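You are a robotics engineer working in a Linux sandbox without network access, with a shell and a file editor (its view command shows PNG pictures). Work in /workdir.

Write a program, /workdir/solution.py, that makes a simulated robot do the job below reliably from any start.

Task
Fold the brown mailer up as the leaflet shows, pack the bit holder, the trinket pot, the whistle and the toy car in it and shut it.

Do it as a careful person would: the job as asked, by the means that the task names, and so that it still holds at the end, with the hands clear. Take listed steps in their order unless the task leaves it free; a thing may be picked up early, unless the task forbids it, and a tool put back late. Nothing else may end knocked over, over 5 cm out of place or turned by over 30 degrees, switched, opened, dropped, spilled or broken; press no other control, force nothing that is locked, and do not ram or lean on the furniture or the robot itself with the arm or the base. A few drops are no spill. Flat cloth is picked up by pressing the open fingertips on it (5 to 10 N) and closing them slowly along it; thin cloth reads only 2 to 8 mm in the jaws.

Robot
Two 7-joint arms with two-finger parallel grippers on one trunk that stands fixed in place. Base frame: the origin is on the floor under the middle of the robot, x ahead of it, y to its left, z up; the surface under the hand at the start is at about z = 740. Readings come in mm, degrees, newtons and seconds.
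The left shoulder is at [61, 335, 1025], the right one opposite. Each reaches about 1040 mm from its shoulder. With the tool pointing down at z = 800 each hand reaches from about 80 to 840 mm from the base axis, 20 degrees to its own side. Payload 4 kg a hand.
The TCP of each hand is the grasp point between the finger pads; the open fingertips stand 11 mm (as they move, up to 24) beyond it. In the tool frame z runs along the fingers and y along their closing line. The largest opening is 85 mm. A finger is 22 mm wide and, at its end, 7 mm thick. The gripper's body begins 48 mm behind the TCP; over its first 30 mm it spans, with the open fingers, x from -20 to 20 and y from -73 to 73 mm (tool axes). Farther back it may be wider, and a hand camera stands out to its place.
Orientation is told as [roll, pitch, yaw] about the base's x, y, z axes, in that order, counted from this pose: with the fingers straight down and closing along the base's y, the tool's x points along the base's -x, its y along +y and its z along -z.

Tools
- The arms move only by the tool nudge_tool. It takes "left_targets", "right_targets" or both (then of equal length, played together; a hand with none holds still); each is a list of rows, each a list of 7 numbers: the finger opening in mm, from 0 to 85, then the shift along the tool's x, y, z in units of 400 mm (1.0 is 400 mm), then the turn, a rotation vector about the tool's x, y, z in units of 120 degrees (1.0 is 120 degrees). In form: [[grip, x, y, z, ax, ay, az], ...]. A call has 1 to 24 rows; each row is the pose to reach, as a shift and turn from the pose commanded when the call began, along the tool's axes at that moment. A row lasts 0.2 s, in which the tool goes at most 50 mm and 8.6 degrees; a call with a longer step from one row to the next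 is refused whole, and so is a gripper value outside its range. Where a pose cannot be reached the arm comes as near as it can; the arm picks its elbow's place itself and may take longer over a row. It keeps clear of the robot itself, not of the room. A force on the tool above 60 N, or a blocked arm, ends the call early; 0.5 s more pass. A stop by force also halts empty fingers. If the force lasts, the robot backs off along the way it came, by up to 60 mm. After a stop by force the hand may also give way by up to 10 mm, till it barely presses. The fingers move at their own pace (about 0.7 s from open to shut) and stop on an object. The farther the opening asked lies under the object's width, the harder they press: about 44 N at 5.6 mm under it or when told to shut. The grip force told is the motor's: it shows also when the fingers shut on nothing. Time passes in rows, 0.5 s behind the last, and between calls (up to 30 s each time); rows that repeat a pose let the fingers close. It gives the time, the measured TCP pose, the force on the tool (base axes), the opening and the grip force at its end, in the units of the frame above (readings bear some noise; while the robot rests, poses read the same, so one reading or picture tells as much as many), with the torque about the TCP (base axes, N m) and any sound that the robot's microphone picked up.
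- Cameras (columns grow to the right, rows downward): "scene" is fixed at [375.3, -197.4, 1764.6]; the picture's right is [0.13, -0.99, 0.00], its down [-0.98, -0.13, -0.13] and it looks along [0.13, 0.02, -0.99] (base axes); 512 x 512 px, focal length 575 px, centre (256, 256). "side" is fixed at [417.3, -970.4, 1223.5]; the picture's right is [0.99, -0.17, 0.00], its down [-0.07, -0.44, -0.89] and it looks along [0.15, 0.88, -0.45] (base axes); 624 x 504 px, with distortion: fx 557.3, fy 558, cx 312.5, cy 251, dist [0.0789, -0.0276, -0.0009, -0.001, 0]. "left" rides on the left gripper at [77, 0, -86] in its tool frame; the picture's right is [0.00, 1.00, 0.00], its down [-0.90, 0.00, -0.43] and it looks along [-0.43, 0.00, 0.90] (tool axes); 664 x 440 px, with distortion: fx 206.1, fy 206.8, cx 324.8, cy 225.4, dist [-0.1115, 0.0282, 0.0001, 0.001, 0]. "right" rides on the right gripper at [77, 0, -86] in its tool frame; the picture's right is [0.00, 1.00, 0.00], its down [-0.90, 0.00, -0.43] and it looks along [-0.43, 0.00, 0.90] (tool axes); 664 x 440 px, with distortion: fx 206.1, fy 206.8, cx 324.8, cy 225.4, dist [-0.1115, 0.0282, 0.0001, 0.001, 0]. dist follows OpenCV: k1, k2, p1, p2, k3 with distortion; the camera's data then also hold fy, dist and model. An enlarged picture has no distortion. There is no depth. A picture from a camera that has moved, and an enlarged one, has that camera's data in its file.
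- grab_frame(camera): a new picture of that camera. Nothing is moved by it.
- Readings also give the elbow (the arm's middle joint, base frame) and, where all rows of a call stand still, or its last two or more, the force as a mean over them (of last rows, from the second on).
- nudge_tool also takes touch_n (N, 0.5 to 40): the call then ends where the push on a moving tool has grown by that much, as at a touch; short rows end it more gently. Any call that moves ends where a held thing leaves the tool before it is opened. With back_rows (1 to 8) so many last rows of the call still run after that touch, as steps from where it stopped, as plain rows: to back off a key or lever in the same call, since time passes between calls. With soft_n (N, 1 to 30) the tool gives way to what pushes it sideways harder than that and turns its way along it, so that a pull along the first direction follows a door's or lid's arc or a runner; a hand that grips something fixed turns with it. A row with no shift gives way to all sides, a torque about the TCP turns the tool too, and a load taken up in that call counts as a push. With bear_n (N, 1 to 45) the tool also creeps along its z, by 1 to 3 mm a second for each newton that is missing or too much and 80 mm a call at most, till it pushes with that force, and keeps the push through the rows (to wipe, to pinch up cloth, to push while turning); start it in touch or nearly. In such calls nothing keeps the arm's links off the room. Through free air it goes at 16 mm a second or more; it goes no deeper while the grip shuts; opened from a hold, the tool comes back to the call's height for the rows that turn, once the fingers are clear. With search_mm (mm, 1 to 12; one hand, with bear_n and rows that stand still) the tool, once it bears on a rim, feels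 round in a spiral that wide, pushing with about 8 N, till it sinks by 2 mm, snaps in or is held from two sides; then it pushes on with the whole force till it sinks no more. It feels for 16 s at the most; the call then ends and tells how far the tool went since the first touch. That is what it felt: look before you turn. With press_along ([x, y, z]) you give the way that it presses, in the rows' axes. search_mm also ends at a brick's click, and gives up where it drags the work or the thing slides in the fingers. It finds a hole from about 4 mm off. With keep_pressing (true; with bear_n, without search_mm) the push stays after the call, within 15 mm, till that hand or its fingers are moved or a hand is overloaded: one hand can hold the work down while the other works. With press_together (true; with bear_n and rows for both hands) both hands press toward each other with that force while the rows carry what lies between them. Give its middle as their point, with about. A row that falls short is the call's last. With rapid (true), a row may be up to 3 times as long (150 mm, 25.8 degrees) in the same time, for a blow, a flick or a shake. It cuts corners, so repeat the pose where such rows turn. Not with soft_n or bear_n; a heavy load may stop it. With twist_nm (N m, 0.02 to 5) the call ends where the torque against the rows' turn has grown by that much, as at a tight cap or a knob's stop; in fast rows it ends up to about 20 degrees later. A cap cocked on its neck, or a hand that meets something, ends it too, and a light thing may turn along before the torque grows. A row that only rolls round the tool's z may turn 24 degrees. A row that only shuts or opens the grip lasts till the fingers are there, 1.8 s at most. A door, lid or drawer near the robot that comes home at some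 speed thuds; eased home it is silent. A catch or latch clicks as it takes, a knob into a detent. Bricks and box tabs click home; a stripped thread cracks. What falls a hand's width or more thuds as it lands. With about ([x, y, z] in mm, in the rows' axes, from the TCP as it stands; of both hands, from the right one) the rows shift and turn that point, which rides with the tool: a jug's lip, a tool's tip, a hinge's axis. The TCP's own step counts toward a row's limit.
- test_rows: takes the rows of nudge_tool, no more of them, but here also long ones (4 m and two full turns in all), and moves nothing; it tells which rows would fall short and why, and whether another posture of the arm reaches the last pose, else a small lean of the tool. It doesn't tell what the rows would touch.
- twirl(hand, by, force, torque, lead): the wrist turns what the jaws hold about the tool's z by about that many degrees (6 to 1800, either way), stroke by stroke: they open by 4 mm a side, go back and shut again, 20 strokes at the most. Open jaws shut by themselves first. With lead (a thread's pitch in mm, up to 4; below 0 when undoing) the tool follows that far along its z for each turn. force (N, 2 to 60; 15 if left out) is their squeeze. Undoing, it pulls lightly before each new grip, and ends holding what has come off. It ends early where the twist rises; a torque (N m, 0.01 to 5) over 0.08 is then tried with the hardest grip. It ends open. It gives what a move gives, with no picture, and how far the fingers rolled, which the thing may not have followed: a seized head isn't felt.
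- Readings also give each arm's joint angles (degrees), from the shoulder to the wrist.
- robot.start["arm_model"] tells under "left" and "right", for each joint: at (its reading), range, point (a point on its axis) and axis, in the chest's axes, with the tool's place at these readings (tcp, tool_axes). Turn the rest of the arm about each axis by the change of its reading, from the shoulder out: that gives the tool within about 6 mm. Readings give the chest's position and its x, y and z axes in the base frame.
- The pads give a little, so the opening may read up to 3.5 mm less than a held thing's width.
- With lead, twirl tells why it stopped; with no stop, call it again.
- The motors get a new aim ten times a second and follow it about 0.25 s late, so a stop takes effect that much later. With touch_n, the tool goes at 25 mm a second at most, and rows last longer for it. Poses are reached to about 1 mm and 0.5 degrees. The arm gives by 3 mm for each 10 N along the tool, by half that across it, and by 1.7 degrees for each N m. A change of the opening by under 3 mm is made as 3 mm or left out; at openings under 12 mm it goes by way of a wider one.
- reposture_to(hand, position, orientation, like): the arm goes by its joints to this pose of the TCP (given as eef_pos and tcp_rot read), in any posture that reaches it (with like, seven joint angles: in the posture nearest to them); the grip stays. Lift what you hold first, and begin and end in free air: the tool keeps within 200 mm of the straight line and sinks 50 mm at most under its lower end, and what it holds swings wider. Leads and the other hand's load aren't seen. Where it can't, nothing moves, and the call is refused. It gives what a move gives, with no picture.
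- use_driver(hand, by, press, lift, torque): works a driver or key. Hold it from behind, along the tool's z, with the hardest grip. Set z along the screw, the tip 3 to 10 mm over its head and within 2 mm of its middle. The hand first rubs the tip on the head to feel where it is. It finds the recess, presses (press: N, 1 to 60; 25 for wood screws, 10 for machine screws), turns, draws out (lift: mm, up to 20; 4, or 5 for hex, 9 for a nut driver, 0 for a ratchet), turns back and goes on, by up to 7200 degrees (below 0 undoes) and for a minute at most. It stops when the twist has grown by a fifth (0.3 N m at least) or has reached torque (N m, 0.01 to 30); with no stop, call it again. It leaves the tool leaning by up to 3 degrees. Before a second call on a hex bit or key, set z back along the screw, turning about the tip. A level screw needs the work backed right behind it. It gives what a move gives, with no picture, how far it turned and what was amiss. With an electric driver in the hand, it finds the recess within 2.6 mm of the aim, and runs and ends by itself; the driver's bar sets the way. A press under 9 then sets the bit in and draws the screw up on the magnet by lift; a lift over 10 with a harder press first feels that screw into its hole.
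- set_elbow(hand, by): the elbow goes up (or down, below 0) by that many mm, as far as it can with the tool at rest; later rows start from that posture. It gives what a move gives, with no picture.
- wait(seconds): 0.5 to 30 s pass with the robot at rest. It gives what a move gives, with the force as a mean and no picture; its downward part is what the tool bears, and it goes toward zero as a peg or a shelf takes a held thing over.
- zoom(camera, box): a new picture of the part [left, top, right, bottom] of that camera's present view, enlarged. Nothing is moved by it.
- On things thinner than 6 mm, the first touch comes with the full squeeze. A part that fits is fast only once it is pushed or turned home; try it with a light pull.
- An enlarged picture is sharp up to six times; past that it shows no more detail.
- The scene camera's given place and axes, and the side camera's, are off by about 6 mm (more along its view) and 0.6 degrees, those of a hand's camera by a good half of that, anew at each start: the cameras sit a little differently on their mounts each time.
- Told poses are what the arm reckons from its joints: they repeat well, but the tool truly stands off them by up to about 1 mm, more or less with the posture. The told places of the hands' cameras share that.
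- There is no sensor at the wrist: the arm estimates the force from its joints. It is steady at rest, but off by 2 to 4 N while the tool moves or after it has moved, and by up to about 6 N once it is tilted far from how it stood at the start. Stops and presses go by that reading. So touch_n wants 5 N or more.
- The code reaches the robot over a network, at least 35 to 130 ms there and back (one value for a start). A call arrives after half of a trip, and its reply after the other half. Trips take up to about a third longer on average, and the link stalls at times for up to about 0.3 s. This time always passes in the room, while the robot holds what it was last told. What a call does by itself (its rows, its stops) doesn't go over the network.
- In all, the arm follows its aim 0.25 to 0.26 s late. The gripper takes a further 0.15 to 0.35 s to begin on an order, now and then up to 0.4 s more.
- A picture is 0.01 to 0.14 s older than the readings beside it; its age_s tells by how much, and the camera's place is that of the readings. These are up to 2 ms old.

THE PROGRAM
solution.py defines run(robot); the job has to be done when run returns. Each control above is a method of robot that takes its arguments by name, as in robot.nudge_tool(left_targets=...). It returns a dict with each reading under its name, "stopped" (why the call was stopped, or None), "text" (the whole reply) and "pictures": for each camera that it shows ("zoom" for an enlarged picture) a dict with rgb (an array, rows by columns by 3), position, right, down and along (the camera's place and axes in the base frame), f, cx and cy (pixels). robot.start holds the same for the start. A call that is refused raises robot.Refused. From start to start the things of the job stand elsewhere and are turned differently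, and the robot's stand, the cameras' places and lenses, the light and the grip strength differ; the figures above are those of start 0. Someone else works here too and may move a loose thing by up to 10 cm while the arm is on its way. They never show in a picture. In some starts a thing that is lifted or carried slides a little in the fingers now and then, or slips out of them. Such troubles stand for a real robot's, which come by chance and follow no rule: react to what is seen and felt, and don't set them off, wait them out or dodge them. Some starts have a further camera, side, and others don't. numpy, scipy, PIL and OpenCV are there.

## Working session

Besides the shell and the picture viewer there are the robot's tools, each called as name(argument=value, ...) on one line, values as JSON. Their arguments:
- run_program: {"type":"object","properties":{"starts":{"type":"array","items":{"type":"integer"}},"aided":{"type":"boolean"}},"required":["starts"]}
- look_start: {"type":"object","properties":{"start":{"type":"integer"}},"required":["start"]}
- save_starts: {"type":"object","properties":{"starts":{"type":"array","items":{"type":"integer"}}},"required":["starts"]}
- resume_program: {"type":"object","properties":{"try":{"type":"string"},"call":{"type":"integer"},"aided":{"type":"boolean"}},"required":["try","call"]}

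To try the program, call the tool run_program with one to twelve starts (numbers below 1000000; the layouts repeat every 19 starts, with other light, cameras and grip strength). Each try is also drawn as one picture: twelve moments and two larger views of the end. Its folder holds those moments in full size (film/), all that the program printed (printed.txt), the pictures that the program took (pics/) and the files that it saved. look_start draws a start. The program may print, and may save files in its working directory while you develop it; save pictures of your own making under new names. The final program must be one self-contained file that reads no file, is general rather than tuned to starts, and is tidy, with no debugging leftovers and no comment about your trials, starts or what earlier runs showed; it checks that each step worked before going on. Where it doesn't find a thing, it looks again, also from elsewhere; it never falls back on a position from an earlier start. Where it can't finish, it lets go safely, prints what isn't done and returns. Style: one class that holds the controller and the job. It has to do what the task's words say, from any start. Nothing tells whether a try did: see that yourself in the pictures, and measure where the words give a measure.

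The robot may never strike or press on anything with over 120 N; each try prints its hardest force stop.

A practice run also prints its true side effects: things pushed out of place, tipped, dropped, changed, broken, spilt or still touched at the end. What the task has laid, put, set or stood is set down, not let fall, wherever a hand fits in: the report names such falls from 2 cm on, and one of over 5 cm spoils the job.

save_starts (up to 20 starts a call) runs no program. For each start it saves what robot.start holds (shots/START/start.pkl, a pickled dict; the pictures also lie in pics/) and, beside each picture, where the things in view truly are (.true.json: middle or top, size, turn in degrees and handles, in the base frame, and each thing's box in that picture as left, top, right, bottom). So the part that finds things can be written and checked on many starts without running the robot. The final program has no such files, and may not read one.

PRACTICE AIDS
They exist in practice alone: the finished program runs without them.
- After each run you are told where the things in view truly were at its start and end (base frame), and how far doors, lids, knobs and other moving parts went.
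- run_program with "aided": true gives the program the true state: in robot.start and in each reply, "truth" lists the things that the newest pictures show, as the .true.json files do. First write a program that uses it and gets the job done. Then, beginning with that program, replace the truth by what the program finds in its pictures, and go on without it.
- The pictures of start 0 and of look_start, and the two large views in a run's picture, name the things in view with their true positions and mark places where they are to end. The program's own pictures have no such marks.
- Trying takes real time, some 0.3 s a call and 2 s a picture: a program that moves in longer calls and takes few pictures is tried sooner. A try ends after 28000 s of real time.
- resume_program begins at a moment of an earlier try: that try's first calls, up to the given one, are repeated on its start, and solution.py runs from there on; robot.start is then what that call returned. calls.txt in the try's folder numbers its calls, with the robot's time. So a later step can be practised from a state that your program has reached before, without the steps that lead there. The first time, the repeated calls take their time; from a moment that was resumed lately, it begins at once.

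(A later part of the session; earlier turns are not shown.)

```bash
cd /workdir; sed -n 1,330p src/d_job.py
```

```text
    # ---- Holding and moving the mailer

    def hold(self, hand, x, y, lean, back=0, force=30, level=CARD, **how):
        """Press the mailer down at (x, y), keep pressing, and measure where it then lies."""
        height = level + 2 + 11 * sin(lean) + 7 * abs(sin(back))
        self.retire(OTHER[hand])
        for _ in range(4):
            self.approach(hand, self.pose(hand, (x, y, 125), lean, back, **how))
            self.look()
            if np.hypot(*(self.fingertip(hand)[:2] - (x, y))) > 15:
                continue
            self.move(hand, self.pose(hand, (x, y, max(height + 20, 80)), lean, back, **how))
            self.move(hand, self.pose(hand, (x, y, height), lean, back, **how), step=20)
            self.press({hand: [self.present(hand)]}, force, dwell=4, keep_pressing=True)
            if force > 20:  # the arm bends sideways under the push; take that strain off the card
                position, *rest = self.present(hand)
                eased = position + SIDE_GIVE * self.force(hand) * (1, 1, 0)
                self.press({hand: [(eased, *rest)]}, force, step=4, dwell=2, keep_pressing=True)
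            self.look()
            if np.linalg.norm(self.fingertip(hand) - (x, y, height)) < 15:
                return
            self.rise(hand, 125 - self.fingertip(hand)[2])
        raise RuntimeError("the mailer cannot be held down")

    def spot(self, to_tray, to_leaflet, farthest):
        """A place for the mailer with that much room toward the tray and the leaflet, within the arms' reach."""
        y = self.tray[:, 1].min() - to_tray
        behind = self.leaflet[np.argsort(abs(self.leaflet[:, 1] - y))[:100], 0].min()
        return np.array([min(behind - to_leaflet, farthest + y / 4), y])

    def packing_spot(self):
        """A place near enough for the left hand to reach straight down into the mailer."""
        y = max(self.place[1], min(self.tray[:, 1].min() - 165, -110))
        return np.array([min(self.place[0], 620 + 0.8 * y), y])

    def square_up(self, _):
        """Turn and slide the flat blank with both hands till it lies square in the free room."""
        goal = apply(on_table(*self.spot(250, 330, 465), SQUARE), PIVOT)[:2]
        for _ in range(10):
            way = goal - apply(on_table(*self.place), PIVOT)[:2]
            swing = wrap(SQUARE - self.place[2])
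            if abs(swing) < 3 and np.linalg.norm(way) < 9:
                return True
            self.stroke(way, np.clip(1.15 * swing, -40, 40) if np.linalg.norm(way) < 30 or abs(swing) < 25 else 0)
        return False

    def stroke(self, way, swing):
        """Press on two flaps at opposite ends of the blank and carry it along and round."""
        middle, yaw = apply(on_table(*self.place), PIVOT)[:2], self.place[2]
        ends = [((-190, 0), (190, 0)), ((0, -90), (0, 262)), ((-120, -88), (112, 190)), ((120, -88), (-112, 190))]
        ends += [pair[::-1] for pair in ends]
        ends = max(ends, key=lambda pair: turn(Z, yaw + swing / 2)[1, :2] @ np.subtract(*pair))

        def place(part):
            return np.array([*middle + way * part - turn(Z, yaw + swing * part)[:2] @ PIVOT, yaw + swing * part])

        def both(height, *parts):
            paths = {hand: [] for hand in HANDS}
            for hand, end in zip(HANDS, ends):
                back = np.clip((420 - apply(on_table(*place(0.5)), (*end, 0))[0]) / 8, -10, 15)
                for part in parts:
                    x, y, _ = apply(on_table(*place(part)), (*end, 0))
                    frame = on_table(x, y, SQUARE + swing * (part - 0.5))
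                    paths[hand].append(self.pose(hand, (0, 0, height), 10, back, frame=frame))
            return paths

        self.play(both(130, 0))
        self.aim = {hand: self.tool(hand) for hand in HANDS}
        self.look()
        if np.linalg.norm(self.place[:2] - place(0)[:2]) > 10:
            return
        self.play(both(9, 0), step=30)
        self.press(both(9, 0), 12, dwell=4)
        height = np.mean([self.fingertip(hand)[2] for hand in HANDS])
        self.press(both(height, *np.linspace(0, 1, 7)[1:]), 12, step=10, swing=2.8)
        self.play(both(60, 1))
        self.place = place(1)
        self.overlook(on_table(*middle + way, SQUARE))
        self.look(loose=True)

    def overlook(self, frame):
        """Take both hands to their waiting poses beside a place."""
        self.play({hand: [self.beside(hand, frame=frame)] for hand in HANDS})
        self.aim = {hand: self.tool(hand) for hand in HANDS}
        self.mend_posture("left")

    def slide_to(self, goal):
        """Drag the mailer by its base."""
        if np.linalg.norm(goal - self.place[:2]) > 15:
            self.hold("left", -15, -10, 10, force=10)
            way = goal - self.place[:2]
            position, rotation = self.tool("left")
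            self.press({"left": [(position + [*way * (1.08 + 6 / np.linalg.norm(way)), 0], rotation, 0)]}, 10, step=8)
            self.place = np.array([*goal, self.place[2]])
            self.rise("left", 120)
            self.retire("right")
            self.look(loose=True)
        return np.linalg.norm(goal - self.place[:2]) <= 15

    # ---- Folding

    @contextmanager
    def folding(self, hand, folded, lookout=None):
        """After the moves of a fold, even if they were cut short, take the hands off and measure its creases."""
        try:
            yield
        except (RuntimeError, self.robot.Refused) as trouble:
            print("A move was cut short:", trouble)
            self.let_go()
        self.retire(hand, OTHER[hand])
        if lookout:
            self.approach(hand, self.pose(hand, *lookout))
        self.look(folded)

    def pry(self, hand, name, crease, out, length, bite, **how):
        """Push a fingertip into the cut edge of a flat panel and lift the edge by friction, till it rests well off the table."""
        def at(distance, height):
            return self.behind(hand, np.array([*crease, height]) + out * distance, out, -CARD / 2, **how)

        for deep in bite + np.array([0, 2, 4, 2]):
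            self.approach(hand, at(length + 6, 110), at(length + 6, 50), at(length + 6, 8))
            self.move(hand, at(length + 6, -2.5), at(length - 2, -2), at(length - deep, -1), at(length - deep, -0.3), step=5)
            self.move(hand, *[at(length * cos(a) - deep * cos(a / 1.5), (length - 6) * sin(a)) for a in range(7, 43, 7)])
            self.move(hand, *[at((length - 9.5) * cos(a), (length - 6.5) * sin(a)) for a in (48, 56, 64)])
            self.move(hand, at(0.62 * length, 0.78 * length), at(length + 8, 0.7 * length), at(length + 20, 120))
            self.look({name: 28})
            if self.angles[name] > LIFTED:
                return
        raise RuntimeError("an edge of the blank cannot be lifted")

    def push_over(self, hand, crease, out, length, start, end, lean=0, **how):
        """Get behind a lifted panel with the back of the fingers and turn it from one angle to another."""
        poses = []
        for angle in np.linspace(start, end, int(abs(end - start) / 9) + 2):
            radius = length if angle < 90 else length - 13
            distance = radius * cos(angle) + CARD / 2 * sin(angle)
            height = radius * sin(angle) + CARD / 2 * (1 - cos(angle)) - 13 * (angle < 90)
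            at = np.array([*crease, max(height, 2)]) + out * distance
            poses.append(self.behind(hand, at, out, -CARD / 2, lean=np.interp(angle, [50, 120], [0, lean]), **how))
        self.move(hand, *poses)

    def lift_wing(self, attempt):
        """Raise the right wing off the table, as a handle for the lid."""
        crease, length = (86, 205), 49
        with self.folding("right", {"right wing": 35}):
            self.hold("left", -20, 175, 30, opening=40)
            self.pry("right", "right wing", crease, X, length, 9 + attempt, lean=-2, camera=Y)
            self.move("right", *[self.pose("right", (x, 205, z), camera=Y) for x, z in ((152, 50), (148, 6))])
            self.push_over("right", crease, X, length, 22, 66, camera=Y)
            self.push_over("right", crease, X, length, 66, 25, camera=Y)
            self.move("right", self.shifted(self.present("right"), (15, 0, 70)))
        return self.angles["right wing"] > 22

    def fold_back_wall(self, attempt):
        """Take the lid by its wing and swing it over, which folds the back wall."""
        def grasp(back, lid, wing, opening=0, reach=28):
            panel = fold({"back": back, "lid": lid, "right wing": wing}, on_table(*self.place))["right wing"]
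            return self.pointing((86 + reach, 203, CARD / 2), -turn(Z, 15) @ X, Y, opening, frame=panel)

        if self.angles["back"] < 10 and self.angles["right wing"] <= 22 and not self.lift_wing(attempt):
            return False
        with self.folding("right", {"back": 72, "lid": -14, "right wing": 0}):
            self.hold("left", -50, -42, 10, -10, force=35)
            back, lid, wing = (self.angles[name] for name in ("back", "lid", "right wing"))
            wing, raised = (42, 50) if back < 10 else (wing, wing)
            self.move("right", self.pose("right", (200, 200, 130), 20, camera=Y))
            self.approach("right", grasp(back, lid, raised, 40, 90))
            self.move("right", grasp(back, lid, wing, 40, 65), grasp(back, lid, wing, 40, 48), grasp(back, lid, raised, 34))
            self.move("right", grasp(back, lid, raised), dwell=3)
            path = [(10, 0, 48), (20, 0, 42), (30, 0, 35), (45, 0, 25), (60, 0, 15), (75, -2, 8), (90, -7, 0),
                    (110, -18, -5), (125, -28, -10), (135, -36, -12), (143, -42, -12), (150, -48, -12)]
            self.move("right", *[grasp(*state) for state in path if state[0] > back], step=20, swing=6)
            self.pause(6)
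            self.move("right", grasp(125, -35, -12), grasp(100, -25, -10), grasp(80, -15, 5))
            self.move("right", grasp(80, -15, 5, 40), dwell=2)
            self.move("right", grasp(80, -15, 8, 40, 70))
            self.approach("right", self.pose("right", (220, 70, 165), 45, camera=Y))
        return self.angles["back"] > 58

    def fold_front_wall(self, attempt):
        crease, outside = (45, -HALF_DEPTH), -HALF_DEPTH - WALL - 15
        with self.folding("right", {"front": 75}):
            self.hold("left", -15, 15, 30, force=38)
            if self.angles["front"] < LIFTED:
                self.pry("right", "front", (30, -HALF_DEPTH), -Y, WALL, 14 + attempt, back=2)
            self.approach("right", *[self.pose("right", (45, outside, z)) for z in (110, 40, 8)])
            self.push_over("right", crease, -Y, WALL, 22, 134, lean=25)
            self.pause(6)
            self.push_over("right", crease, -Y, WALL, 134, 60, lean=25)
            self.move("right", self.shifted(self.present("right"), (40, -10, 70)))
        return self.angles["front"] > 58

    def fold_ear(self, hand, wall):
        side, end = SIDE[hand], 1 if wall == "back" else -1

        def at(angle, gap=0, height=0):
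            tip = np.array([side * (95 + 44 * cos(angle)), end * (68 - 44 * sin(angle)), 36 + height])
            face = np.array([side * sin(angle), end * cos(angle), 0])
            past = np.interp(angle, [40, 100], [0, 1])  # how far the hand has got past the lid's wing
            lean, back, skew = (40 - 10 * past, -10 * min(1, angle / 90), past) if wall == "back" else (15, 0, 1)
            return self.behind(hand, tip, face, gap, lean=lean, back=back, camera=-0.45 * skew * Y - side * X)

        start = at(0, 22)
        self.approach(hand, self.shifted(start, (side * 55, 0, 100)), self.shifted(start, (side * 30, 0, 20)), start)
        self.move(hand, *map(at, np.linspace(0, 132, 14)))
        self.pause(5)
        self.move(hand, *map(at, np.linspace(132, 60, 7)), at(60, 15), at(60, 50, 70))

    def fold_ears(self, hand, _):
        ears = {wall: f"{hand} {wall} ear" for wall in ("front", "back") if self.angles[f"{hand} {wall} ear"] <= 58}
        with self.folding(hand, dict.fromkeys(ears.values(), 74)):
            self.hold(OTHER[hand], -SIDE[hand] * 30, 0, 25, force=25)
            for wall in ears:
                self.fold_ear(hand, wall)
        return all(self.angles[ear] > 58 for ear in ears.values())

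    def raise_side(self, hand, attempt):
        """Lift the side flap by its edge, get under it and stand the outer wall up."""
        def at(x, z, lean):
            return self.pose(hand, (SIDE[hand] * x, 0, z), lean, edge=(11, 0))

        with self.folding(hand, side_angles(hand, 52, 5, 31)):
            self.hold(OTHER[hand], -SIDE[hand] * 40, 0, 20)
            if self.angles[hand + " outer"] + self.angles[hand + " inner"] < LIFTED:
                self.pry(hand, hand + " inner", (SIDE[hand] * 156.2, 0), SIDE[hand] * X, 62.5, 9 + attempt, lean=-2)
            self.approach(hand, at(226, 120, 10), at(226, 38, 10), at(222, 18, 30))
            self.move(hand, at(195, 18, 30), at(180, 24, 30), at(170, 36, 30), at(155, 56, 30), step=10)
            self.move(hand, at(135, 72, 25), at(115, 81, 20), at(90, 83, 15), at(70, 78, 10), at(55, 72, 10), step=12)
            self.pause(3)
            self.move(hand, at(90, 92, 10), at(130, 92, 10), at(175, 95, 10), at(195, 130, 10))
        return self.angles[hand + " outer"] > 35

    def hold_walls_upright(self, hand):
        """Press on both ears of a side with open fingers, which draws the front and back walls up.

        Walls that lean out lift the ears into the way of the ridge, and walls that lean in catch it themselves.
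        """
        def at(opening, z, tilt=0):
            return self.pose(hand, (SIDE[hand] * 104, 0, z), 0, tilt, opening=opening)

        self.retire(OTHER[hand])
        for _ in range(2):
            self.approach(hand, at(85, 135))
            self.look()
            if np.hypot(*(self.fingertip(hand)[:2] - (SIDE[hand] * 104, 0))) < 15:
                break
        self.move(hand, at(85, 69), step=25)
        for opening, z in ((85, 61), (71, 58), (58, 55.5)):
            self.move(hand, at(opening, z), dwell=1)
        self.angles[hand + " outer"], lack, skew, tilt = min(28, self.angles[hand + " outer"]), 3, 0, 0
        for _ in range(6):
            z, tilt = max(43, z - 1.3 * np.clip(lack, -3, 3)), np.clip(tilt + 0.6 * skew, -5, 5)
            self.move(hand, at(55, z, tilt), dwell=1)
            self.look({"front": 86, "back": 85})
            lack, skew = UPRIGHT - (self.angles["front"] + self.angles["back"]) / 2, self.angles["front"] - self.angles["back"]
            if abs(lack) < 1.3 and abs(skew) < 3:
                return

    def crease_ridge(self, hand):
        """Stand the wall up and press on its top, so that the narrow strip there folds as well."""
        def at(x, z, lean):
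            return self.pose(hand, (SIDE[hand] * x, -4, z), lean, -5)

        self.approach(hand, at(215, 130, 20), at(215, 50, 35), dwell=1)
        self.move(hand, at(180, 42, 35), at(155, 44, 35), at(137, 57, 35), at(117, 65, 35), at(99, 68, 35),
                  at(98, 66, 25), at(97, 62, 12), at(96, 57, 8), at(94, 52, 8), at(93, 48, 8), step=12, swing=5)
        self.pause(2)
        self.move(hand, at(95, 62, 8), at(102, 70, 8), at(130, 75, 8), at(170, 80, 8), step=15)

    def roll_in(self, hand):
        """Straddle the wall, draw the inner wall down, pinch both and push the tabs into their slots."""
        def at(x, z, opening, lean=0, tilt=0):
            """The pose with the tip of the inner finger at (x, z)."""
            place = (SIDE[hand] * (x + opening / 2 * cos(lean)), -4 + 46 * tilt, z - opening / 2 * sin(lean) + 10 * tilt)
            return self.pose(hand, place, lean, -10 - 30 * tilt, camera=Y, opening=opening)

        self.approach(hand, at(165, 105, 48, 40), at(160, 62, 48, 40), dwell=1)
        self.move(hand, *[at(x, z, 48, 40) for x, z in ((121, 58), (108, 61), (100, 69), (90, 71))],
                  at(72, 67, 48, 27), at(58, 59, 48, 12), at(56, 54, 48), step=8, swing=4, dwell=1)
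        self.move(hand, at(55, 50, 48), *[at(x, z, 102 - x) for x, z in ((57, 42), (60, 34), (65, 23), (70, 12))],
                  step=4, dwell=1)
        if self.opening(hand) < 40:
            self.move(hand, *[at(x, 12, 100 - x) for x in range(73, 89, 3)], step=1, dwell=2)
            self.move(hand, at(92.5, 12, 5), dwell=4)
        if self.opening(hand) > 15:
            raise RuntimeError("the inner wall is caught in the jaws")
        self.move(hand, at(92.5, -5, 5), step=1.5, dwell=2)
        self.move(hand, at(92.5, 6, 5))
        tilt = self.clicks == 0  # where the pads slip first, the gripper's body is tilted down on to the ridge
        if tilt:
            self.move(hand, at(87, 8, 16), dwell=3)
            self.move(hand, at(87, 15, 16, tilt=1), step=6, swing=4)
            self.move(hand, at(88, -3, 14, tilt=1), step=2)
            self.move(hand, at(92.5, -3, 5, tilt=1), dwell=3)
            self.press({hand: [self.present(hand)]}, 20 if self.clicks else 42, dwell=8)
            self.move(hand, self.present(hand, 22), dwell=3)
            self.rise(hand, 30)
        self.move(hand, at(75, 7, 40, tilt=tilt), dwell=3)
        self.move(hand, at(62, 15, 66), at(54, 30, 85), dwell=2)
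        self.approach(hand, *[at(x, z, 85) for x, z in ((50, 55), (58, 80), (75, 110))], step=20)

    def lock_side(self, hand, attempt):
        """Fold the inner wall down over the ears and press its tabs home."""
        def on_ridge(z):
            return self.pose(hand, (SIDE[hand] * 94, -4, z), 8, -5)

        other = OTHER[hand]
        with self.folding(hand, side_angles(hand, *LOCKED)):
            if self.locked(other):
                self.hold(other, SIDE[other] * 94, -4, 8, -5, force=22, level=RIM + 3)
            else:
                self.hold_walls_upright(other)
            self.clicks = 0
            if self.angles[hand + " top"] < 25:
                self.crease_ridge(hand)
            if not self.locked(hand):
                self.angles.update(side_angles(hand, *SPRUNG))
                self.roll_in(hand)
            self.retire(hand)
            self.angles.update({f"{hand} {wall} ear": 87 for wall in ("front", "back")})
            self.look(side_angles(hand, *LOCKED))
            if self.locked(hand):
                self.angles.update(side_angles(hand, *LOCKED), front=88, back=88)
                self.approach(hand, on_ridge(125))
                self.move(hand, on_ridge(64), step=15)
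                self.move(hand, on_ridge(48 - 3 * attempt), step=3, dwell=2)
            else:
                self.angles.update(front=78, back=77)
        if self.locked(hand):
            self.angles.update(side_angles(hand, *LOCKED), front=88, back=88)
```

```bash
cd /workdir; sed -n 330,600p src/d_job.py; cat src/z_dev.py; cat /tmp/main.py
```

```text
            self.angles.update(side_angles(hand, *LOCKED), front=88, back=88)
        return self.locked(hand) and (self.clicks > 0 or attempt > 0)

    def fold_wing(self, hand, attempt):
        """Push the wing far past square, so that it springs back to square."""
        out = SIDE[hand] * X

        def at(angle, gap=0):
            lid = turn(X, self.lid_slope())
            up, inward = lid @ Y, lid @ Z
            tip = (np.array([0, HALF_DEPTH + 4, RIM]) + out * 87.5 + up * np.interp(angle, [0, 130], [32, 48])
                   + np.interp(angle, [90, 140], [30, 36]) * (out * cos(angle) + inward * sin(angle)))
            return self.behind(hand, tip, out * sin(angle) - inward * cos(angle), gap,
                               lean=np.interp(angle, [50, 150], [38, 25]), back=np.interp(angle, [50, 150], [0, -25]))

        with self.folding(hand, {hand + " wing": 90, "lid": -12}):
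            self.hold(OTHER[hand], -SIDE[hand] * 10, -5, 20, force=25)
            start, end = at(0, 20), 160 + 4 * attempt
            self.approach(hand, self.shifted(start, out * 80 + 40 * Z), self.shifted(start, out * 40 + 10 * Z), start)
            self.move(hand, *map(at, np.linspace(0, end, 17)))
            self.pause(4)
            self.move(hand, *map(at, np.linspace(end, 80, 8)), at(80, 15), at(80, 50))
        return self.angles[hand + " wing"] > 77

    def fold_tuck(self, _):
        """Grip the tuck flap from above and lay the lid back under it."""
        def grasp(lid, lean, opening=0, reach=22):
            flap = turn(X, lean) @ Z
            at = np.array([30, HALF_DEPTH + 4, RIM]) + LID * (turn(X, lid) @ Y) + reach * flap
            return self.pointing(at, -flap, -X, opening)

        with self.folding("right", {"lid": -32, "tuck": 57}, lookout=((210, 50, 220), 40)):
            self.hold("left", -10, -5, 20, force=25)
            slope = self.lid_slope() + 2
            tilt = max(0, slope + self.angles["tuck"] - 90)
            self.approach("right", self.shifted(grasp(slope, tilt, 70, 100), (150, -40, 0)), grasp(slope, tilt, 70, 100))
            self.move("right", grasp(slope, tilt, 70, 26), step=25)
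            self.move("right", grasp(slope, tilt), dwell=3)
            self.move("right", grasp(60, max(10, tilt)), grasp(40, 22), grasp(28, 32), grasp(18, 40), step=20, swing=5)
            self.pause(4)
            self.move("right", grasp(30, 30), grasp(50, 20), grasp(60, 25), step=20)
            self.move("right", grasp(60, 25, 40), dwell=2)
            self.move("right", grasp(60, 25, 40, 90), self.shifted(grasp(60, 15, 40, 90), (170, -40, 0)))
        self.retire("right")
        return self.angles["tuck"] > 42

    def shut(self, _):
        """Swing the lid over, pinch the tuck flap in behind the front wall and press the lid home."""
        hinge = np.array([28, HALF_DEPTH, RIM])

        def way(angle):
            return turn(X, angle) @ Y

        def far_finger(at, lean, opening):
            return self.pointing(at - way(lean) * opening / 2, -way(90 + lean), -X, opening)

        def on_lid(angle, reach=95):
            return hinge + reach * way(angle) + CARD / 2 * way(angle - 90)

        def draw(angle, opening=85):
            return far_finger(on_lid(angle, np.interp(angle, [90, 110], [101, 95])), 0, opening)

        def pinch(angle, tuck, lean=20, reach=28):
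            near = hinge + LID * way(angle) + reach * way(angle + tuck) + CARD / 2 * way(angle + tuck - 90)
            opening = (on_lid(angle) - near) @ way(angle - 90) / (way(lean) @ way(angle - 90))
            return far_finger(near + opening * way(lean), lean, opening)

        with self.folding("right", {"lid": 90, "tuck": 88}):
            self.move("left", self.pose("left", (-200, -30, 160), 10, camera=Y))
            self.hold("left", -100, -10, 25, force=25, level=RIM + 2, camera=-X)
            slope = self.lid_slope()
            above = far_finger(hinge + [0, max(LID * cos(slope) + 27, -10), 190], 0, 85)
            self.approach("right", self.shifted(above, (170, -40, 0)), above)
            if slope < 155:
                self.move("right", self.shifted(above, -89 * Z), step=25)  # any lower, the tuck flap catches in the jaws
                self.move("right", *[draw(angle) for angle in range(90, 151, 10) if angle > slope - 5], step=12)
                self.move("right", draw(150, 60), dwell=3)
                for stage in ([(150, 60, 0), (150, 70, 5), (150, 80, 10)], [(150, 90, 15), (150, 103), (150, 118)],
                              [(155, 118), (159, 116), (163, 112, 20, 25)]):
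                    self.move("right", *[pinch(*state) for state in stage], step=5, swing=4, dwell=2)
                self.move("right", far_finger(on_lid(164, 82), 15, 52), far_finger(on_lid(165, 85), 8, 52), step=5, swing=4)
            else:
                self.move("right", far_finger(on_lid(150, 88), 0, 52), step=25)
            self.move("right", *[far_finger(on_lid(angle, 88), 0, 52) for angle in (167, 177, 184)], step=5, swing=4, dwell=2)
            self.rise("right", 120)
        views = self.look()
        tucked, *outside = (self.evidence(views, {**self.angles, "tuck": angle}, "sharp")[0] for angle in (90, *range(30, 72, 3)))
        return self.lid_slope() > 176 and max(outside) < tucked + 20

    # ---- Packing

    def over(self, frame, z, opening):
        """The left hand straight above the origin of a frame, closing along its y."""
        return self.pose("left", (0, 0, z), opening=opening, frame=frame)

    def go_over(self, frame, opening):
        """Take the left hand to a place by way of the mailer's left front corner, clear of the lid and its wings."""
        mailer = on_table(*self.place)
        yaw = np.degrees(np.arctan2(frame[:, 0] @ mailer[:, 1], frame[:, 0] @ mailer[:, 0]))
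        gate = mailer @ rigid(turn(Z, max(yaw, -65)), (-200, -25, 0))
        ends = apply(np.linalg.inv(mailer), [self.aim["left"][0], frame[:3, 3]])
        path = [gate, frame] if ends[:, 0].max() > -195 else [frame]
        self.approach("left", *[self.over(stop, CARRY, opening) for stop in path], step=30)

    def best_grip(self, name, things):
        """The frame of a grip across a thing in which the gripper keeps clear of the others and of the mailer."""
        points, spot = things[name]
        obstacles = np.vstack([folded_marks(fold(self.angles, on_table(*self.place)))[0]] + [
            np.insert(others[::12], 2, TABLE + 18, axis=1) for other, (others, _) in things.items() if other != name])
        half = THINGS[name][1] / 2 + 8

        def cost(yaw):
            frame = on_table(*spot, SQUARE + yaw)
            x, y, z = apply(np.linalg.inv(frame), obstacles).T
            fingers = (z > 8) & (abs(x) < 12 + 8 * (z > 40)) & (abs(y) < half + np.interp(z, [20, 90], [7, 45]))
            camera = (z > 85) & (abs(x - 55) < 60) & (abs(y) < 40)
            turned = 1 - self.aim["left"][1][:, 0] @ frame[:3, 0]
            return np.ptp(points @ frame[:2, 1]) + min(4, 0.3 * np.sum(fingers | camera)) + 2 * turned

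        return on_table(*spot, SQUARE + min(np.arange(-70, 111, 2), key=cost))

    def aim_at(self, name):
        """Find a thing and stand over it with open jaws. Returns the frame of the grip and the thing's middle."""
        aside = rigid(np.eye(3), -24 * X)  # from there the fingers hide no part of the thing
        tray, opening = self.tray.mean(axis=0), THINGS[name][1] + 16
        beside = [apply(on_table(*self.place), (x, y, 0))[:2] for x, y in ((-130, -20), (-130, -120), (-200, 60))]
        for spot in (tray, *beside):
            self.approach("left", self.pose("left", (-75, 0, 150), 10, opening=opening, frame=on_table(*spot, SQUARE)))
            things = self.things_in(self.snap("left"), spot - (0, 50), 240)
            if name not in things:
                continue
            frame = self.best_grip(name, things)
            self.go_over(frame @ aside, opening)
            for _ in range(4):
                things = self.things_in(self.snap("left", frame[None, :3, 3], 110), frame[:2, 3], 130)
                if name not in things:
                    break
                frame, before = self.best_grip(name, things), frame
                if np.linalg.norm(frame[:3, 3] - before[:3, 3]) < 4 and frame[:, 0] @ before[:, 0] > cos(10):
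                    self.approach("left", self.over(frame, CARRY, opening))
                    points = apply(np.linalg.inv(frame), np.insert(things[name][0], 2, TABLE, axis=1))
                    return frame, (points.min(axis=0) + points.max(axis=0)) / 2
                self.approach("left", self.over(frame @ aside, CARRY, opening))
            self.rise("left", 60)
        raise RuntimeError(f"the {name} is nowhere to be seen")

    def lower(self, frame, opening):
        """Go down till the fingers or their load touch."""
        self.move("left", self.over(frame, 42, opening), step=15)
        self.move("left", self.over(frame, -4, opening), step=5, touch_n=8)

    def carry(self, name):
        """Pick a thing up and set it down in its place in the mailer."""
        _, width, (x, y), yaw = THINGS[name]
        frame, middle = self.aim_at(name)
        self.lower(frame, width + 16)
        floor = self.fingertip("left")[2]
        if floor > 14:
            raise RuntimeError(f"the fingers do not get down round the {name}")
        self.move("left", self.over(frame, floor + 4, width + 16))
        self.move("left", self.over(frame, floor + 4, 0), dwell=4)
        if abs(self.opening("left") - width) > 7:
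            raise RuntimeError(f"the {name} is not in the jaws")
        self.carrying = True
        self.move("left", self.over(frame, CARRY, 0), step=30)
        slot = on_table(*self.place) @ rigid(turn(Z, yaw), (x, y, 0)) @ rigid(np.eye(3), (-middle[0], 0, 0))
        self.go_over(slot, 0)
        self.lower(slot, 0)
        self.carrying = False
        self.move("left", self.shifted(self.present("left", self.opening("left") + 9), Z), dwell=3)
        self.rise("left", CARRY - self.fingertip("left")[2])

    def packed(self):
        """Look into the mailer: how far each thing that lies in it is from its place."""
        self.retire("left", "right")
        views = self.look()
        misses, into_mailer = {}, np.linalg.inv(on_table(*self.place))
        sights = [item for view in views for item in self.things_in(view, self.place[:2], 120).items()]
        for name, (points, _) in sorted(sights, key=lambda sight: len(sight[1][0])):
            middle = apply(into_mailer, [*points.mean(axis=0), TABLE])[:2]
            if np.all(abs(middle) < (88, HALF_DEPTH)):
                misses[name] = np.linalg.norm(middle - THINGS[name][2])
        return misses

    def pack(self, attempt):
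        """Pack whatever is missing; a thing that lies astray in the mailer is set right once."""
        misses = self.packed()
        for name in THINGS:
            for _ in range(2):
                if name in misses and (misses[name] < 18 or attempt > 0):
                    break
                try:
                    self.carry(name)
                except (RuntimeError, self.robot.Refused) as trouble:
                    print("A move was cut short:", trouble)
                    self.let_go()
                misses = self.packed()
        return len(misses) == len(THINGS)

    # ---- The job

    def steps(self):
        """The steps in the leaflet's order. Each takes the number of the attempt and tells whether it has worked."""
        def slide(spot, *room):
            return "sliding the mailer into free room", lambda _: self.slide_to(spot(*room))

        yield "finding the blank, the tray and the leaflet", self.survey
        yield "laying the blank square", self.square_up
        yield "folding the back wall", self.fold_back_wall
        yield slide(self.spot, 262, 212, 555)
        yield "folding the front wall", self.fold_front_wall
        for hand in ("right", "left"):
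            yield f"folding the {hand} ears", partial(self.fold_ears, hand)
        yield "raising the left outer wall", partial(self.raise_side, "left")
        yield slide(self.spot, 215, 212, 555)
        yield "raising the right outer wall", partial(self.raise_side, "right")
        for hand in HANDS:
            yield f"locking the {hand} inner wall", partial(self.lock_side, hand)
        yield slide(self.packing_spot)
        for hand in HANDS:
            yield f"folding the {hand} wing", partial(self.fold_wing, hand)
        yield "folding the tuck flap", self.fold_tuck
        yield "packing the four things", self.pack
        yield "shutting the lid", self.shut

    def accomplish(self, what, step):
        """Do a step till its own check says that it has worked; after trouble, let go and find the mailer anew."""
        lost = False
        for attempt in range(4):
            try:
                if lost and step != self.survey:
                    self.retire(*HANDS)
                    self.look(loose=True)
                if step(attempt):
                    return True
                lost = False
            except (RuntimeError, self.robot.Refused) as trouble:
                print(f"Trouble in {what}: {trouble}")
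                lost = True
                with suppress(RuntimeError, self.robot.Refused):
                    self.let_go()
        return False

    def work(self):
        steps = list(self.steps())
        for number, (what, step) in enumerate(steps):
            if not self.accomplish(what, step):
                print("Not done:", "; ".join(what for what, _ in steps[number:] if "sliding" not in what))
                return
        print("The mailer is folded, packed and shut.")


def run(robot):
    MailerPacker(robot).work()


import pickle, os, time, traceback
TRUE = {'back wall':'back','front wall':'front','lid':'lid','tuck flap':'tuck'}
for _h in HANDS:
    TRUE.update({f'{_h} back ear':f'{_h} back ear',f'{_h} front ear':f'{_h} front ear',f'{_h} lid wing':f'{_h} wing',f'{_h} outer wall':f'{_h} outer',f'{_h} wall top':f'{_h} top',f'{_h} inner wall':f'{_h} inner'})
def abbr(n): return ''.join(w[0] for w in n.split()).upper() if ' ' in n else n
class Dev(MailerPacker):
    def __init__(s, robot):
        s.T = {}; s.n = 0; s.logf = open('log.txt', 'w'); s.old = {}; s.nl = 0; s.elbow = -1e9; s.raw = []; s.shown = {}; s.skip = s.stop = None
        s.step = ''
        if 'left' not in robot.start['pictures']:
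            robot.start['pictures'] = {h: robot.grab_frame(camera=h)['pictures'][h] for h in HANDS}
        super().__init__(robot); s.take(robot.start)
    def log(s, *a): print(*a, file=s.logf, flush=True)
    def take(s, r):
        t = r.get('truth')
        if t is not None:
            s.seen = {x['name']: x for x in (t.get('things', t) if isinstance(t, dict) else t)}; s.T.update(s.seen)
    def true_angles(s, T=None):
        T = T or s.T
        return {v: T['brown mailer ' + k]['now'] for k, v in TRUE.items() if 'brown mailer ' + k in T}
    def call(s, control, **a):
        s.n += 1; r = super().call(control, **a); s.take(r)
        if control in ('zoom', 'grab_frame'): return r
        who = traceback.extract_stack()[::-1]; who = [f.name for f in who if f.name not in ('call','play','move','approach','press','pause','<lambda>','rise')][0]
        o = f"[{s.n}] {r['time_s']:.0f} {who}"; Rb = turn(Z, s.place[2])
        for h in HANDS:
            if h + '_targets' in a or a.get('hand') == h or control == 'wait':
                o += f" {h[0].upper()}({','.join('%.1f' % v for v in s.fingertip(h))}|{','.join('%.0f' % v for v in Rb.T @ r[h + '_contact_force'])}|{r[h + '_width']:.0f})"
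        if s.T:
            now = {k: round(v) for k, v in s.true_angles().items()}; m = s.T.get('brown mailer')
            if m: now['box'] = (int(m['centre'][0]), int(m['centre'][1]), int(m['yaw']), int(m.get('tilt', 0)))
            o += ' ' + ' '.join(f'{abbr(k)}={v}'.replace(' ', '') for k, v in now.items() if v != s.old.get(k, 0)); s.old = now
        ex = [l[:140] for l in r['text'].split('\n') if not l.startswith(('left_', 'right_', 'chest', 'time_s')) and 'joints allow' not in l]
        if s.tray is not None and r['left_elbow'][0] > s.tray.mean(0)[0] - 290 and r['left_elbow'][1] > s.elbow: s.elbow = r['left_elbow'][1]; s.elbow_at = s.n
        if 'leant' in r['text']: print('LEANT', s.n)
        s.log(o, *ex, '#', [int(v) for v in r['left_joint angles']], [int(v) for v in r['right_joint angles']], [int(v) for v in r['left_elbow']])
        return r
    def keep(s, **d):
        s.nl += 1
        def pack(v): return {**v, 'rgb': cv2.imencode('.jpg', v['rgb'][..., ::-1], [1, 97])[1]}
        pickle.dump({**d, 'views': [pack(v) for v in s.raw], 'state': s.state(), 'truth': dict(s.T), 'seen': list(s.shown), 'n': s.n, 'step': s.step, 'readings': {k: v for k, v in s.readings.items() if k.startswith(HANDS)}}, open(f'look{s.nl:03d}.pkl', 'wb'))
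        s.raw = []; s.shown = {}
    def state(s):
        L = lambda a: None if a is None else np.round(a, 2).tolist()
        return dict(place=L(s.place), angles={k: round(float(v), 1) for k, v in s.angles.items()}, mount={h: L(m) for h, m in s.mount.items()}, card_tint={h: complex(c) for h, c in s.card_tint.items()}, tray=L(s.tray), leaflet=L(s.leaflet), grip={h: float(g) for h, g in s.grip.items()}, lens={h: {k: (complex(v) if k == 'centre' else np.asarray(v).tolist()) for k, v in c.items() if k != 'rgb'} for h, c in s.lens.items()})
    def restore(s, d):
        s.place = np.array(d['place']); s.angles = d['angles']; s.mount = {h: np.array(m) for h, m in d['mount'].items()}; s.card_tint = d['card_tint']; s.grip = d['grip']
        s.tray, s.leaflet = np.array(d['tray']), np.array(d['leaflet'])
    def view_of(s, picture, hand):
        s.raw.append({**picture, 'hand': hand}); s.shown.update(getattr(s, 'seen', {})); return super().view_of(picture, hand)
    def quality(s, views):
        q = super().quality(views)
        if len(views) == 1: s.log('  view q', round(float(q), 2))
        return q
    def measure(s, *a):
        q = super().measure(*a); s.qs.append(round(float(q), 2)); return q
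    def look(s, folded=(), loose=False):
        prior = dict(place=s.place.copy(), angles=dict(s.angles), folded=dict(folded), loose=loose, tag=''); s.qs = []; t0 = time.process_time()
        try: return super().look(folded, loose)
        finally:
            t = s.true_angles(s.shown) if s.T else {}; m = s.shown.get('brown mailer'); e = ''
            if m: e = s.place - [*m['centre'][:2], m['yaw']]; e[:2] = turn(Z, s.place[2])[:2, :2].T @ e[:2]; e = 'err ' + str(e.round(1).tolist())
            s.keep(**prior); f = {abbr(k): '%.0f' % s.angles[k] + ('/%.0f' % t[k] if k in t else '') for k in [*dict(folded), *(('front', 'back', 'lid') if folded else ())]}
            s.log('  look', s.nl, 'q', s.qs, s.place.round(1).tolist(), e, str(f).replace("'", '').replace(': ', '='), '%.1fs' % (time.process_time() - t0))
    def things_in(s, view, middle, reach):
        r = super().things_in(view, middle, reach)
        if s.raw: s.keep(tag='thing', middle=middle, reach=reach)
        s.log('  things', s.nl, {abbr(k): (len(v[0]), v[1].round().tolist()) + (((v[0].mean(0) - s.T[k]['centre'][:2]).round().tolist(),) if k in s.T else ()) for k, v in r.items()}); return r
    def packed(s):
        r = super().packed(); s.log('  packed', {abbr(k): round(float(v)) for k, v in r.items()}); return r
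    def let_go(s):
        s.log('LETGO', traceback.format_exc().strip().split('\n')[-1][:150]); print('  (call', s.n, ')'); super().let_go()
    def accomplish(s, what, step):
        if s.skip:
            if s.skip not in what: return True
            s.skip = None
        if s.stop and s.stop in what: raise KeyboardInterrupt
        s.step = what; s.log('==', what, 'call', s.n); print(repr((what, s.n, s.state())), file=open('state.txt', 'a'))
        def wrapped(a):
            n0 = s.n; ok = step(a)
            if not ok: print('FAILED', what, 'calls', n0, s.n); s.log('FAILED', what)
            return ok
        if step == s.survey:
            ok = super().accomplish(what, step); s.keep(tag='survey'); s.log('  survey', s.state()['mount'], s.card_tint, *((s.tray.mean(0).round(), s.leaflet[[0, -1]].round().tolist()) if ok else ())); return ok
        return super().accomplish(what, wrapped)
def run(robot):
    s = CLASS(robot)
    try: MAIN(s)
    except KeyboardInterrupt: pass
    if s.tray is not None: print('elbow', int(s.elbow - s.tray.mean(0)[1]), 'at', getattr(s, 'elbow_at', 0), 'calls', s.n)
def MAIN(s):
    s.restore({'place': [468.11, -137.43, -90.13], 'angles': {'base': 0.0, 'front': 84.7, 'back': 81.8, 'lid': -17.8, 'tuck': 0.0, 'left wing': 0.0, 'left back ear': 77.0, 'left front ear': 74.8, 'left outer': 52.0, 'left top': 3.9, 'left inner': 29.5, 'right wing': 3.5, 'right back ear': 75.2, 'right front ear': 76.4, 'right outer': 33.0, 'right top': 6.1, 'right inner': 32.7}, 'mount': {'left': [-2.09, -2.18, 9.66, -0.18, 0.29, -1.89], 'right': [1.1, -2.08, -2.72, 0.67, -1.42, 0.5]}, 'card_tint': {'left': (0.1858363151550293-0.25534677505493164j), 'right': (0.16524934768676758-0.24686002731323242j)}, 'tray': [[288.69, 82.86], [291.73, 82.96], [294.76, 83.07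], [297.8, 83.18], [300.84, 83.28], [303.87, 83.39], [306.91, 83.49], [309.94, 83.6], [312.98, 83.71], [316.02, 83.81], [319.05, 83.92], [322.09, 84.02], [325.12, 84.13], [328.16, 84.24], [331.2, 84.34], [334.23, 84.45], [337.27, 84.55], [340.3, 84.66], [343.34, 84.77], [346.38, 84.87], [349.41, 84.98], [352.45, 85.08], [355.49, 85.19], [358.52, 85.3], [361.56, 85.4], [364.59, 85.51], [367.63, 85.61], [370.67, 85.72], [373.7, 85.83], [376.74, 85.93], [379.77, 86.04], [382.81, 86.14], [385.85, 86.25], [388.88, 86.36], [391.92, 86.46], [394.95, 86.57], [397.99, 86.67], [401.03, 86.78], [404.06, 86.89], [407.1, 86.99], [410.14, 87.1], [413.17, 87.2], [416.21, 87.31], [419.24, 87.42], [422.28, 87.52], [425.32, 87.63], [428.35, 87.73], [431.39, 87.84], [434.42, 87.95], [437.46, 88.05], [440.5, 88.16], [443.53, 88.26], [446.57, 88.37], [449.61, 88.48], [452.64, 88.58], [455.68, 88.69], [458.71, 88.8], [461.75, 88.9], [464.79, 89.01], [467.82, 89.11], [470.86, 89.22], [473.89, 89.33], [476.93, 89.43], [479.97, 89.54], [483.0, 89.64], [486.04, 89.75], [489.07, 89.86], [492.11, 89.96], [495.15, 90.07], [498.18, 90.17], [501.22, 90.28], [504.26, 90.39], [507.29, 90.49], [510.33, 90.6], [513.36, 90.7], [516.4, 90.81], [519.44, 90.92], [522.47, 91.02], [525.51, 91.13], [528.54, 91.23], [528.54, 91.23], [528.44, 94.29], [528.33, 97.35], [528.22, 100.41], [528.12, 103.47], [528.01, 106.53], [527.9, 109.59], [527.8, 112.65], [527.69, 115.71], [527.58, 118.77], [527.48, 121.83], [527.37, 124.89], [527.26, 127.95], [527.16, 131.01], [527.05, 134.06], [526.94, 137.12], [526.83, 140.18], [526.73, 143.24], [526.62, 146.3], [526.51, 149.36], [526.41, 152.42], [526.3, 155.48], [526.19, 158.54], [526.09, 161.6], [525.98, 164.66], [525.87, 167.72], [525.77, 170.78], [525.66, 173.84], [525.55, 176.9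], [525.45, 179.96], [525.34, 183.01], [525.23, 186.07], [525.13, 189.13], [525.02, 192.19], [524.91, 195.25], [524.81, 198.31], [524.7, 201.37], [524.59, 204.43], [524.48, 207.49], [524.38, 210.55], [524.27, 213.61], [524.16, 216.67], [524.06, 219.73], [523.95, 222.79], [523.84, 225.85], [523.74, 228.9], [523.63, 231.96], [523.52, 235.02], [523.42, 238.08], [523.31, 241.14], [523.31, 241.14], [520.27, 241.04], [517.24, 240.93], [514.2, 240.82], [511.16, 240.72], [508.13, 240.61], [505.09, 240.51], [502.06, 240.4], [499.02, 240.29], [495.98, 240.19], [492.95, 240.08], [489.91, 239.98], [486.88, 239.87], [483.84, 239.76], [480.8, 239.66], [477.77, 239.55], [474.73, 239.45], [471.7, 239.34], [468.66, 239.23], [465.62, 239.13], [462.59, 239.02], [459.55, 238.92], [456.51, 238.81], [453.48, 238.7], [450.44, 238.6], [447.41, 238.49], [444.37, 238.39], [441.33, 238.28], [438.3, 238.17], [435.26, 238.07], [432.23, 237.96], [429.19, 237.86], [426.15, 237.75], [423.12, 237.64], [420.08, 237.54], [417.05, 237.43], [414.01, 237.33], [410.97, 237.22], [407.94, 237.11], [404.9, 237.01], [401.86, 236.9], [398.83, 236.8], [395.79, 236.69], [392.76, 236.58], [389.72, 236.48], [386.68, 236.37], [383.65, 236.27], [380.61, 236.16], [377.58, 236.05], [374.54, 235.95], [371.5, 235.84], [368.47, 235.74], [365.43, 235.63], [362.39, 235.52], [359.36, 235.42], [356.32, 235.31], [353.29, 235.2], [350.25, 235.1], [347.21, 234.99], [344.18, 234.89], [341.14, 234.78], [338.11, 234.67], [335.07, 234.57], [332.03, 234.46], [329.0, 234.36], [325.96, 234.25], [322.93, 234.14], [319.89, 234.04], [316.85, 233.93], [313.82, 233.83], [310.78, 233.72], [307.74, 233.61], [304.71, 233.51], [301.67, 233.4], [298.64, 233.3], [295.6, 233.19], [292.56, 233.08], [289.53, 232.98], [286.49, 232.87], [283.46, 232.77],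 [283.46, 232.77], [283.56, 229.71], [283.67, 226.65], [283.78, 223.59], [283.88, 220.53], [283.99, 217.47], [284.1, 214.41], [284.2, 211.35], [284.31, 208.29], [284.42, 205.23], [284.52, 202.17], [284.63, 199.11], [284.74, 196.05], [284.84, 192.99], [284.95, 189.94], [285.06, 186.88], [285.17, 183.82], [285.27, 180.76], [285.38, 177.7], [285.49, 174.64], [285.59, 171.58], [285.7, 168.52], [285.81, 165.46], [285.91, 162.4], [286.02, 159.34], [286.13, 156.28], [286.23, 153.22], [286.34, 150.16], [286.45, 147.1], [286.55, 144.04], [286.66, 140.99], [286.77, 137.93], [286.87, 134.87], [286.98, 131.81], [287.09, 128.75], [287.19, 125.69], [287.3, 122.63], [287.41, 119.57], [287.52, 116.51], [287.62, 113.45], [287.73, 110.39], [287.84, 107.33], [287.94, 104.27], [288.05, 101.21], [288.16, 98.15], [288.26, 95.1], [288.37, 92.04], [288.48, 88.98], [288.58, 85.92], [288.69, 82.86]], 'leaflet': [[681.02, -7.12], [681.13, -10.15], [681.23, -13.18], [681.34, -16.21], [681.44, -19.24], [681.55, -22.26], [681.65, -25.29], [681.76, -28.32], [681.87, -31.35], [681.97, -34.38], [682.08, -37.41], [682.18, -40.43], [682.29, -43.46], [682.39, -46.49], [682.5, -49.52], [682.61, -52.55], [682.71, -55.58], [682.82, -58.61], [682.92, -61.63], [683.03, -64.66], [683.14, -67.69], [683.24, -70.72], [683.35, -73.75], [683.45, -76.78], [683.56, -79.8], [683.66, -82.83], [683.77, -85.86], [683.88, -88.89], [683.98, -91.92], [684.09, -94.95], [684.19, -97.98], [684.3, -101.0], [684.4, -104.03], [684.51, -107.06], [684.62, -110.09], [684.72, -113.12], [684.83, -116.15], [684.93, -119.17], [685.04, -122.2], [685.14, -125.23], [685.25, -128.26], [685.36, -131.29], [685.46, -134.32], [685.57, -137.35], [685.67, -140.37], [685.78, -143.4], [685.88, -146.43], [685.99, -149.46], [686.1, -152.49], [686.2, -155.52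], [686.31, -158.54], [686.41, -161.57], [686.52, -164.6], [686.63, -167.63], [686.73, -170.66], [686.84, -173.69], [686.94, -176.72], [687.05, -179.74], [687.15, -182.77], [687.26, -185.8], [687.37, -188.83], [687.47, -191.86], [687.58, -194.89], [687.68, -197.91], [687.79, -200.94], [687.89, -203.97], [688.0, -207.0], [688.11, -210.03], [688.21, -213.06], [688.32, -216.09], [688.42, -219.11], [688.53, -222.14], [688.63, -225.17], [688.74, -228.2], [688.85, -231.23], [688.95, -234.26], [689.06, -237.28], [689.16, -240.31], [689.27, -243.34], [689.37, -246.37], [689.48, -249.4], [689.59, -252.43], [689.69, -255.46], [689.8, -258.48], [689.9, -261.51], [690.01, -264.54], [690.12, -267.57], [690.22, -270.6], [690.33, -273.63], [690.43, -276.65], [690.54, -279.68], [690.64, -282.71], [690.75, -285.74], [690.86, -288.77], [690.96, -291.8], [691.07, -294.83], [691.17, -297.85], [691.28, -300.88], [691.38, -303.91], [691.49, -306.94], [691.6, -309.97], [691.7, -313.0], [691.81, -316.02], [691.91, -319.05], [692.02, -322.08], [692.12, -325.11], [692.23, -328.14], [692.34, -331.17], [692.44, -334.2], [692.55, -337.22], [692.65, -340.25], [692.76, -343.28], [692.86, -346.31], [692.97, -349.34], [693.08, -352.37], [693.18, -355.39], [693.29, -358.42], [693.39, -361.45], [693.5, -364.48], [693.61, -367.51], [693.71, -370.54], [693.82, -373.57], [693.92, -376.59], [694.03, -379.62], [694.13, -382.65], [694.24, -385.68], [694.35, -388.71], [694.45, -391.74], [694.56, -394.76], [694.66, -397.79], [694.77, -400.82], [694.87, -403.85], [694.98, -406.88]], 'grip': {'left': 0.0, 'right': 55.0}})
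    s.grip={'left':5.,'right':55.}; h='left'
    def at(x, z, opening, lean=0): return s.pose(h, (-(x + opening / 2), -4, z), lean, -10, camera=Y, opening=opening)
    s.move(h, at(75, 7, 40), dwell=3)
    s.move(h, at(62, 15, 66), at(54, 30, 85), dwell=2)
    s.approach(h, *[at(x, z, 85) for x, z in ((50, 55), (58, 80), (75, 110))], step=20)
    s.retire('left','right')
    s.angles.update(side_angles('left',*SPRUNG), front=78, back=77)
    s.look()
    s.log('== lock'); print(s.lock_side('left',1))
```

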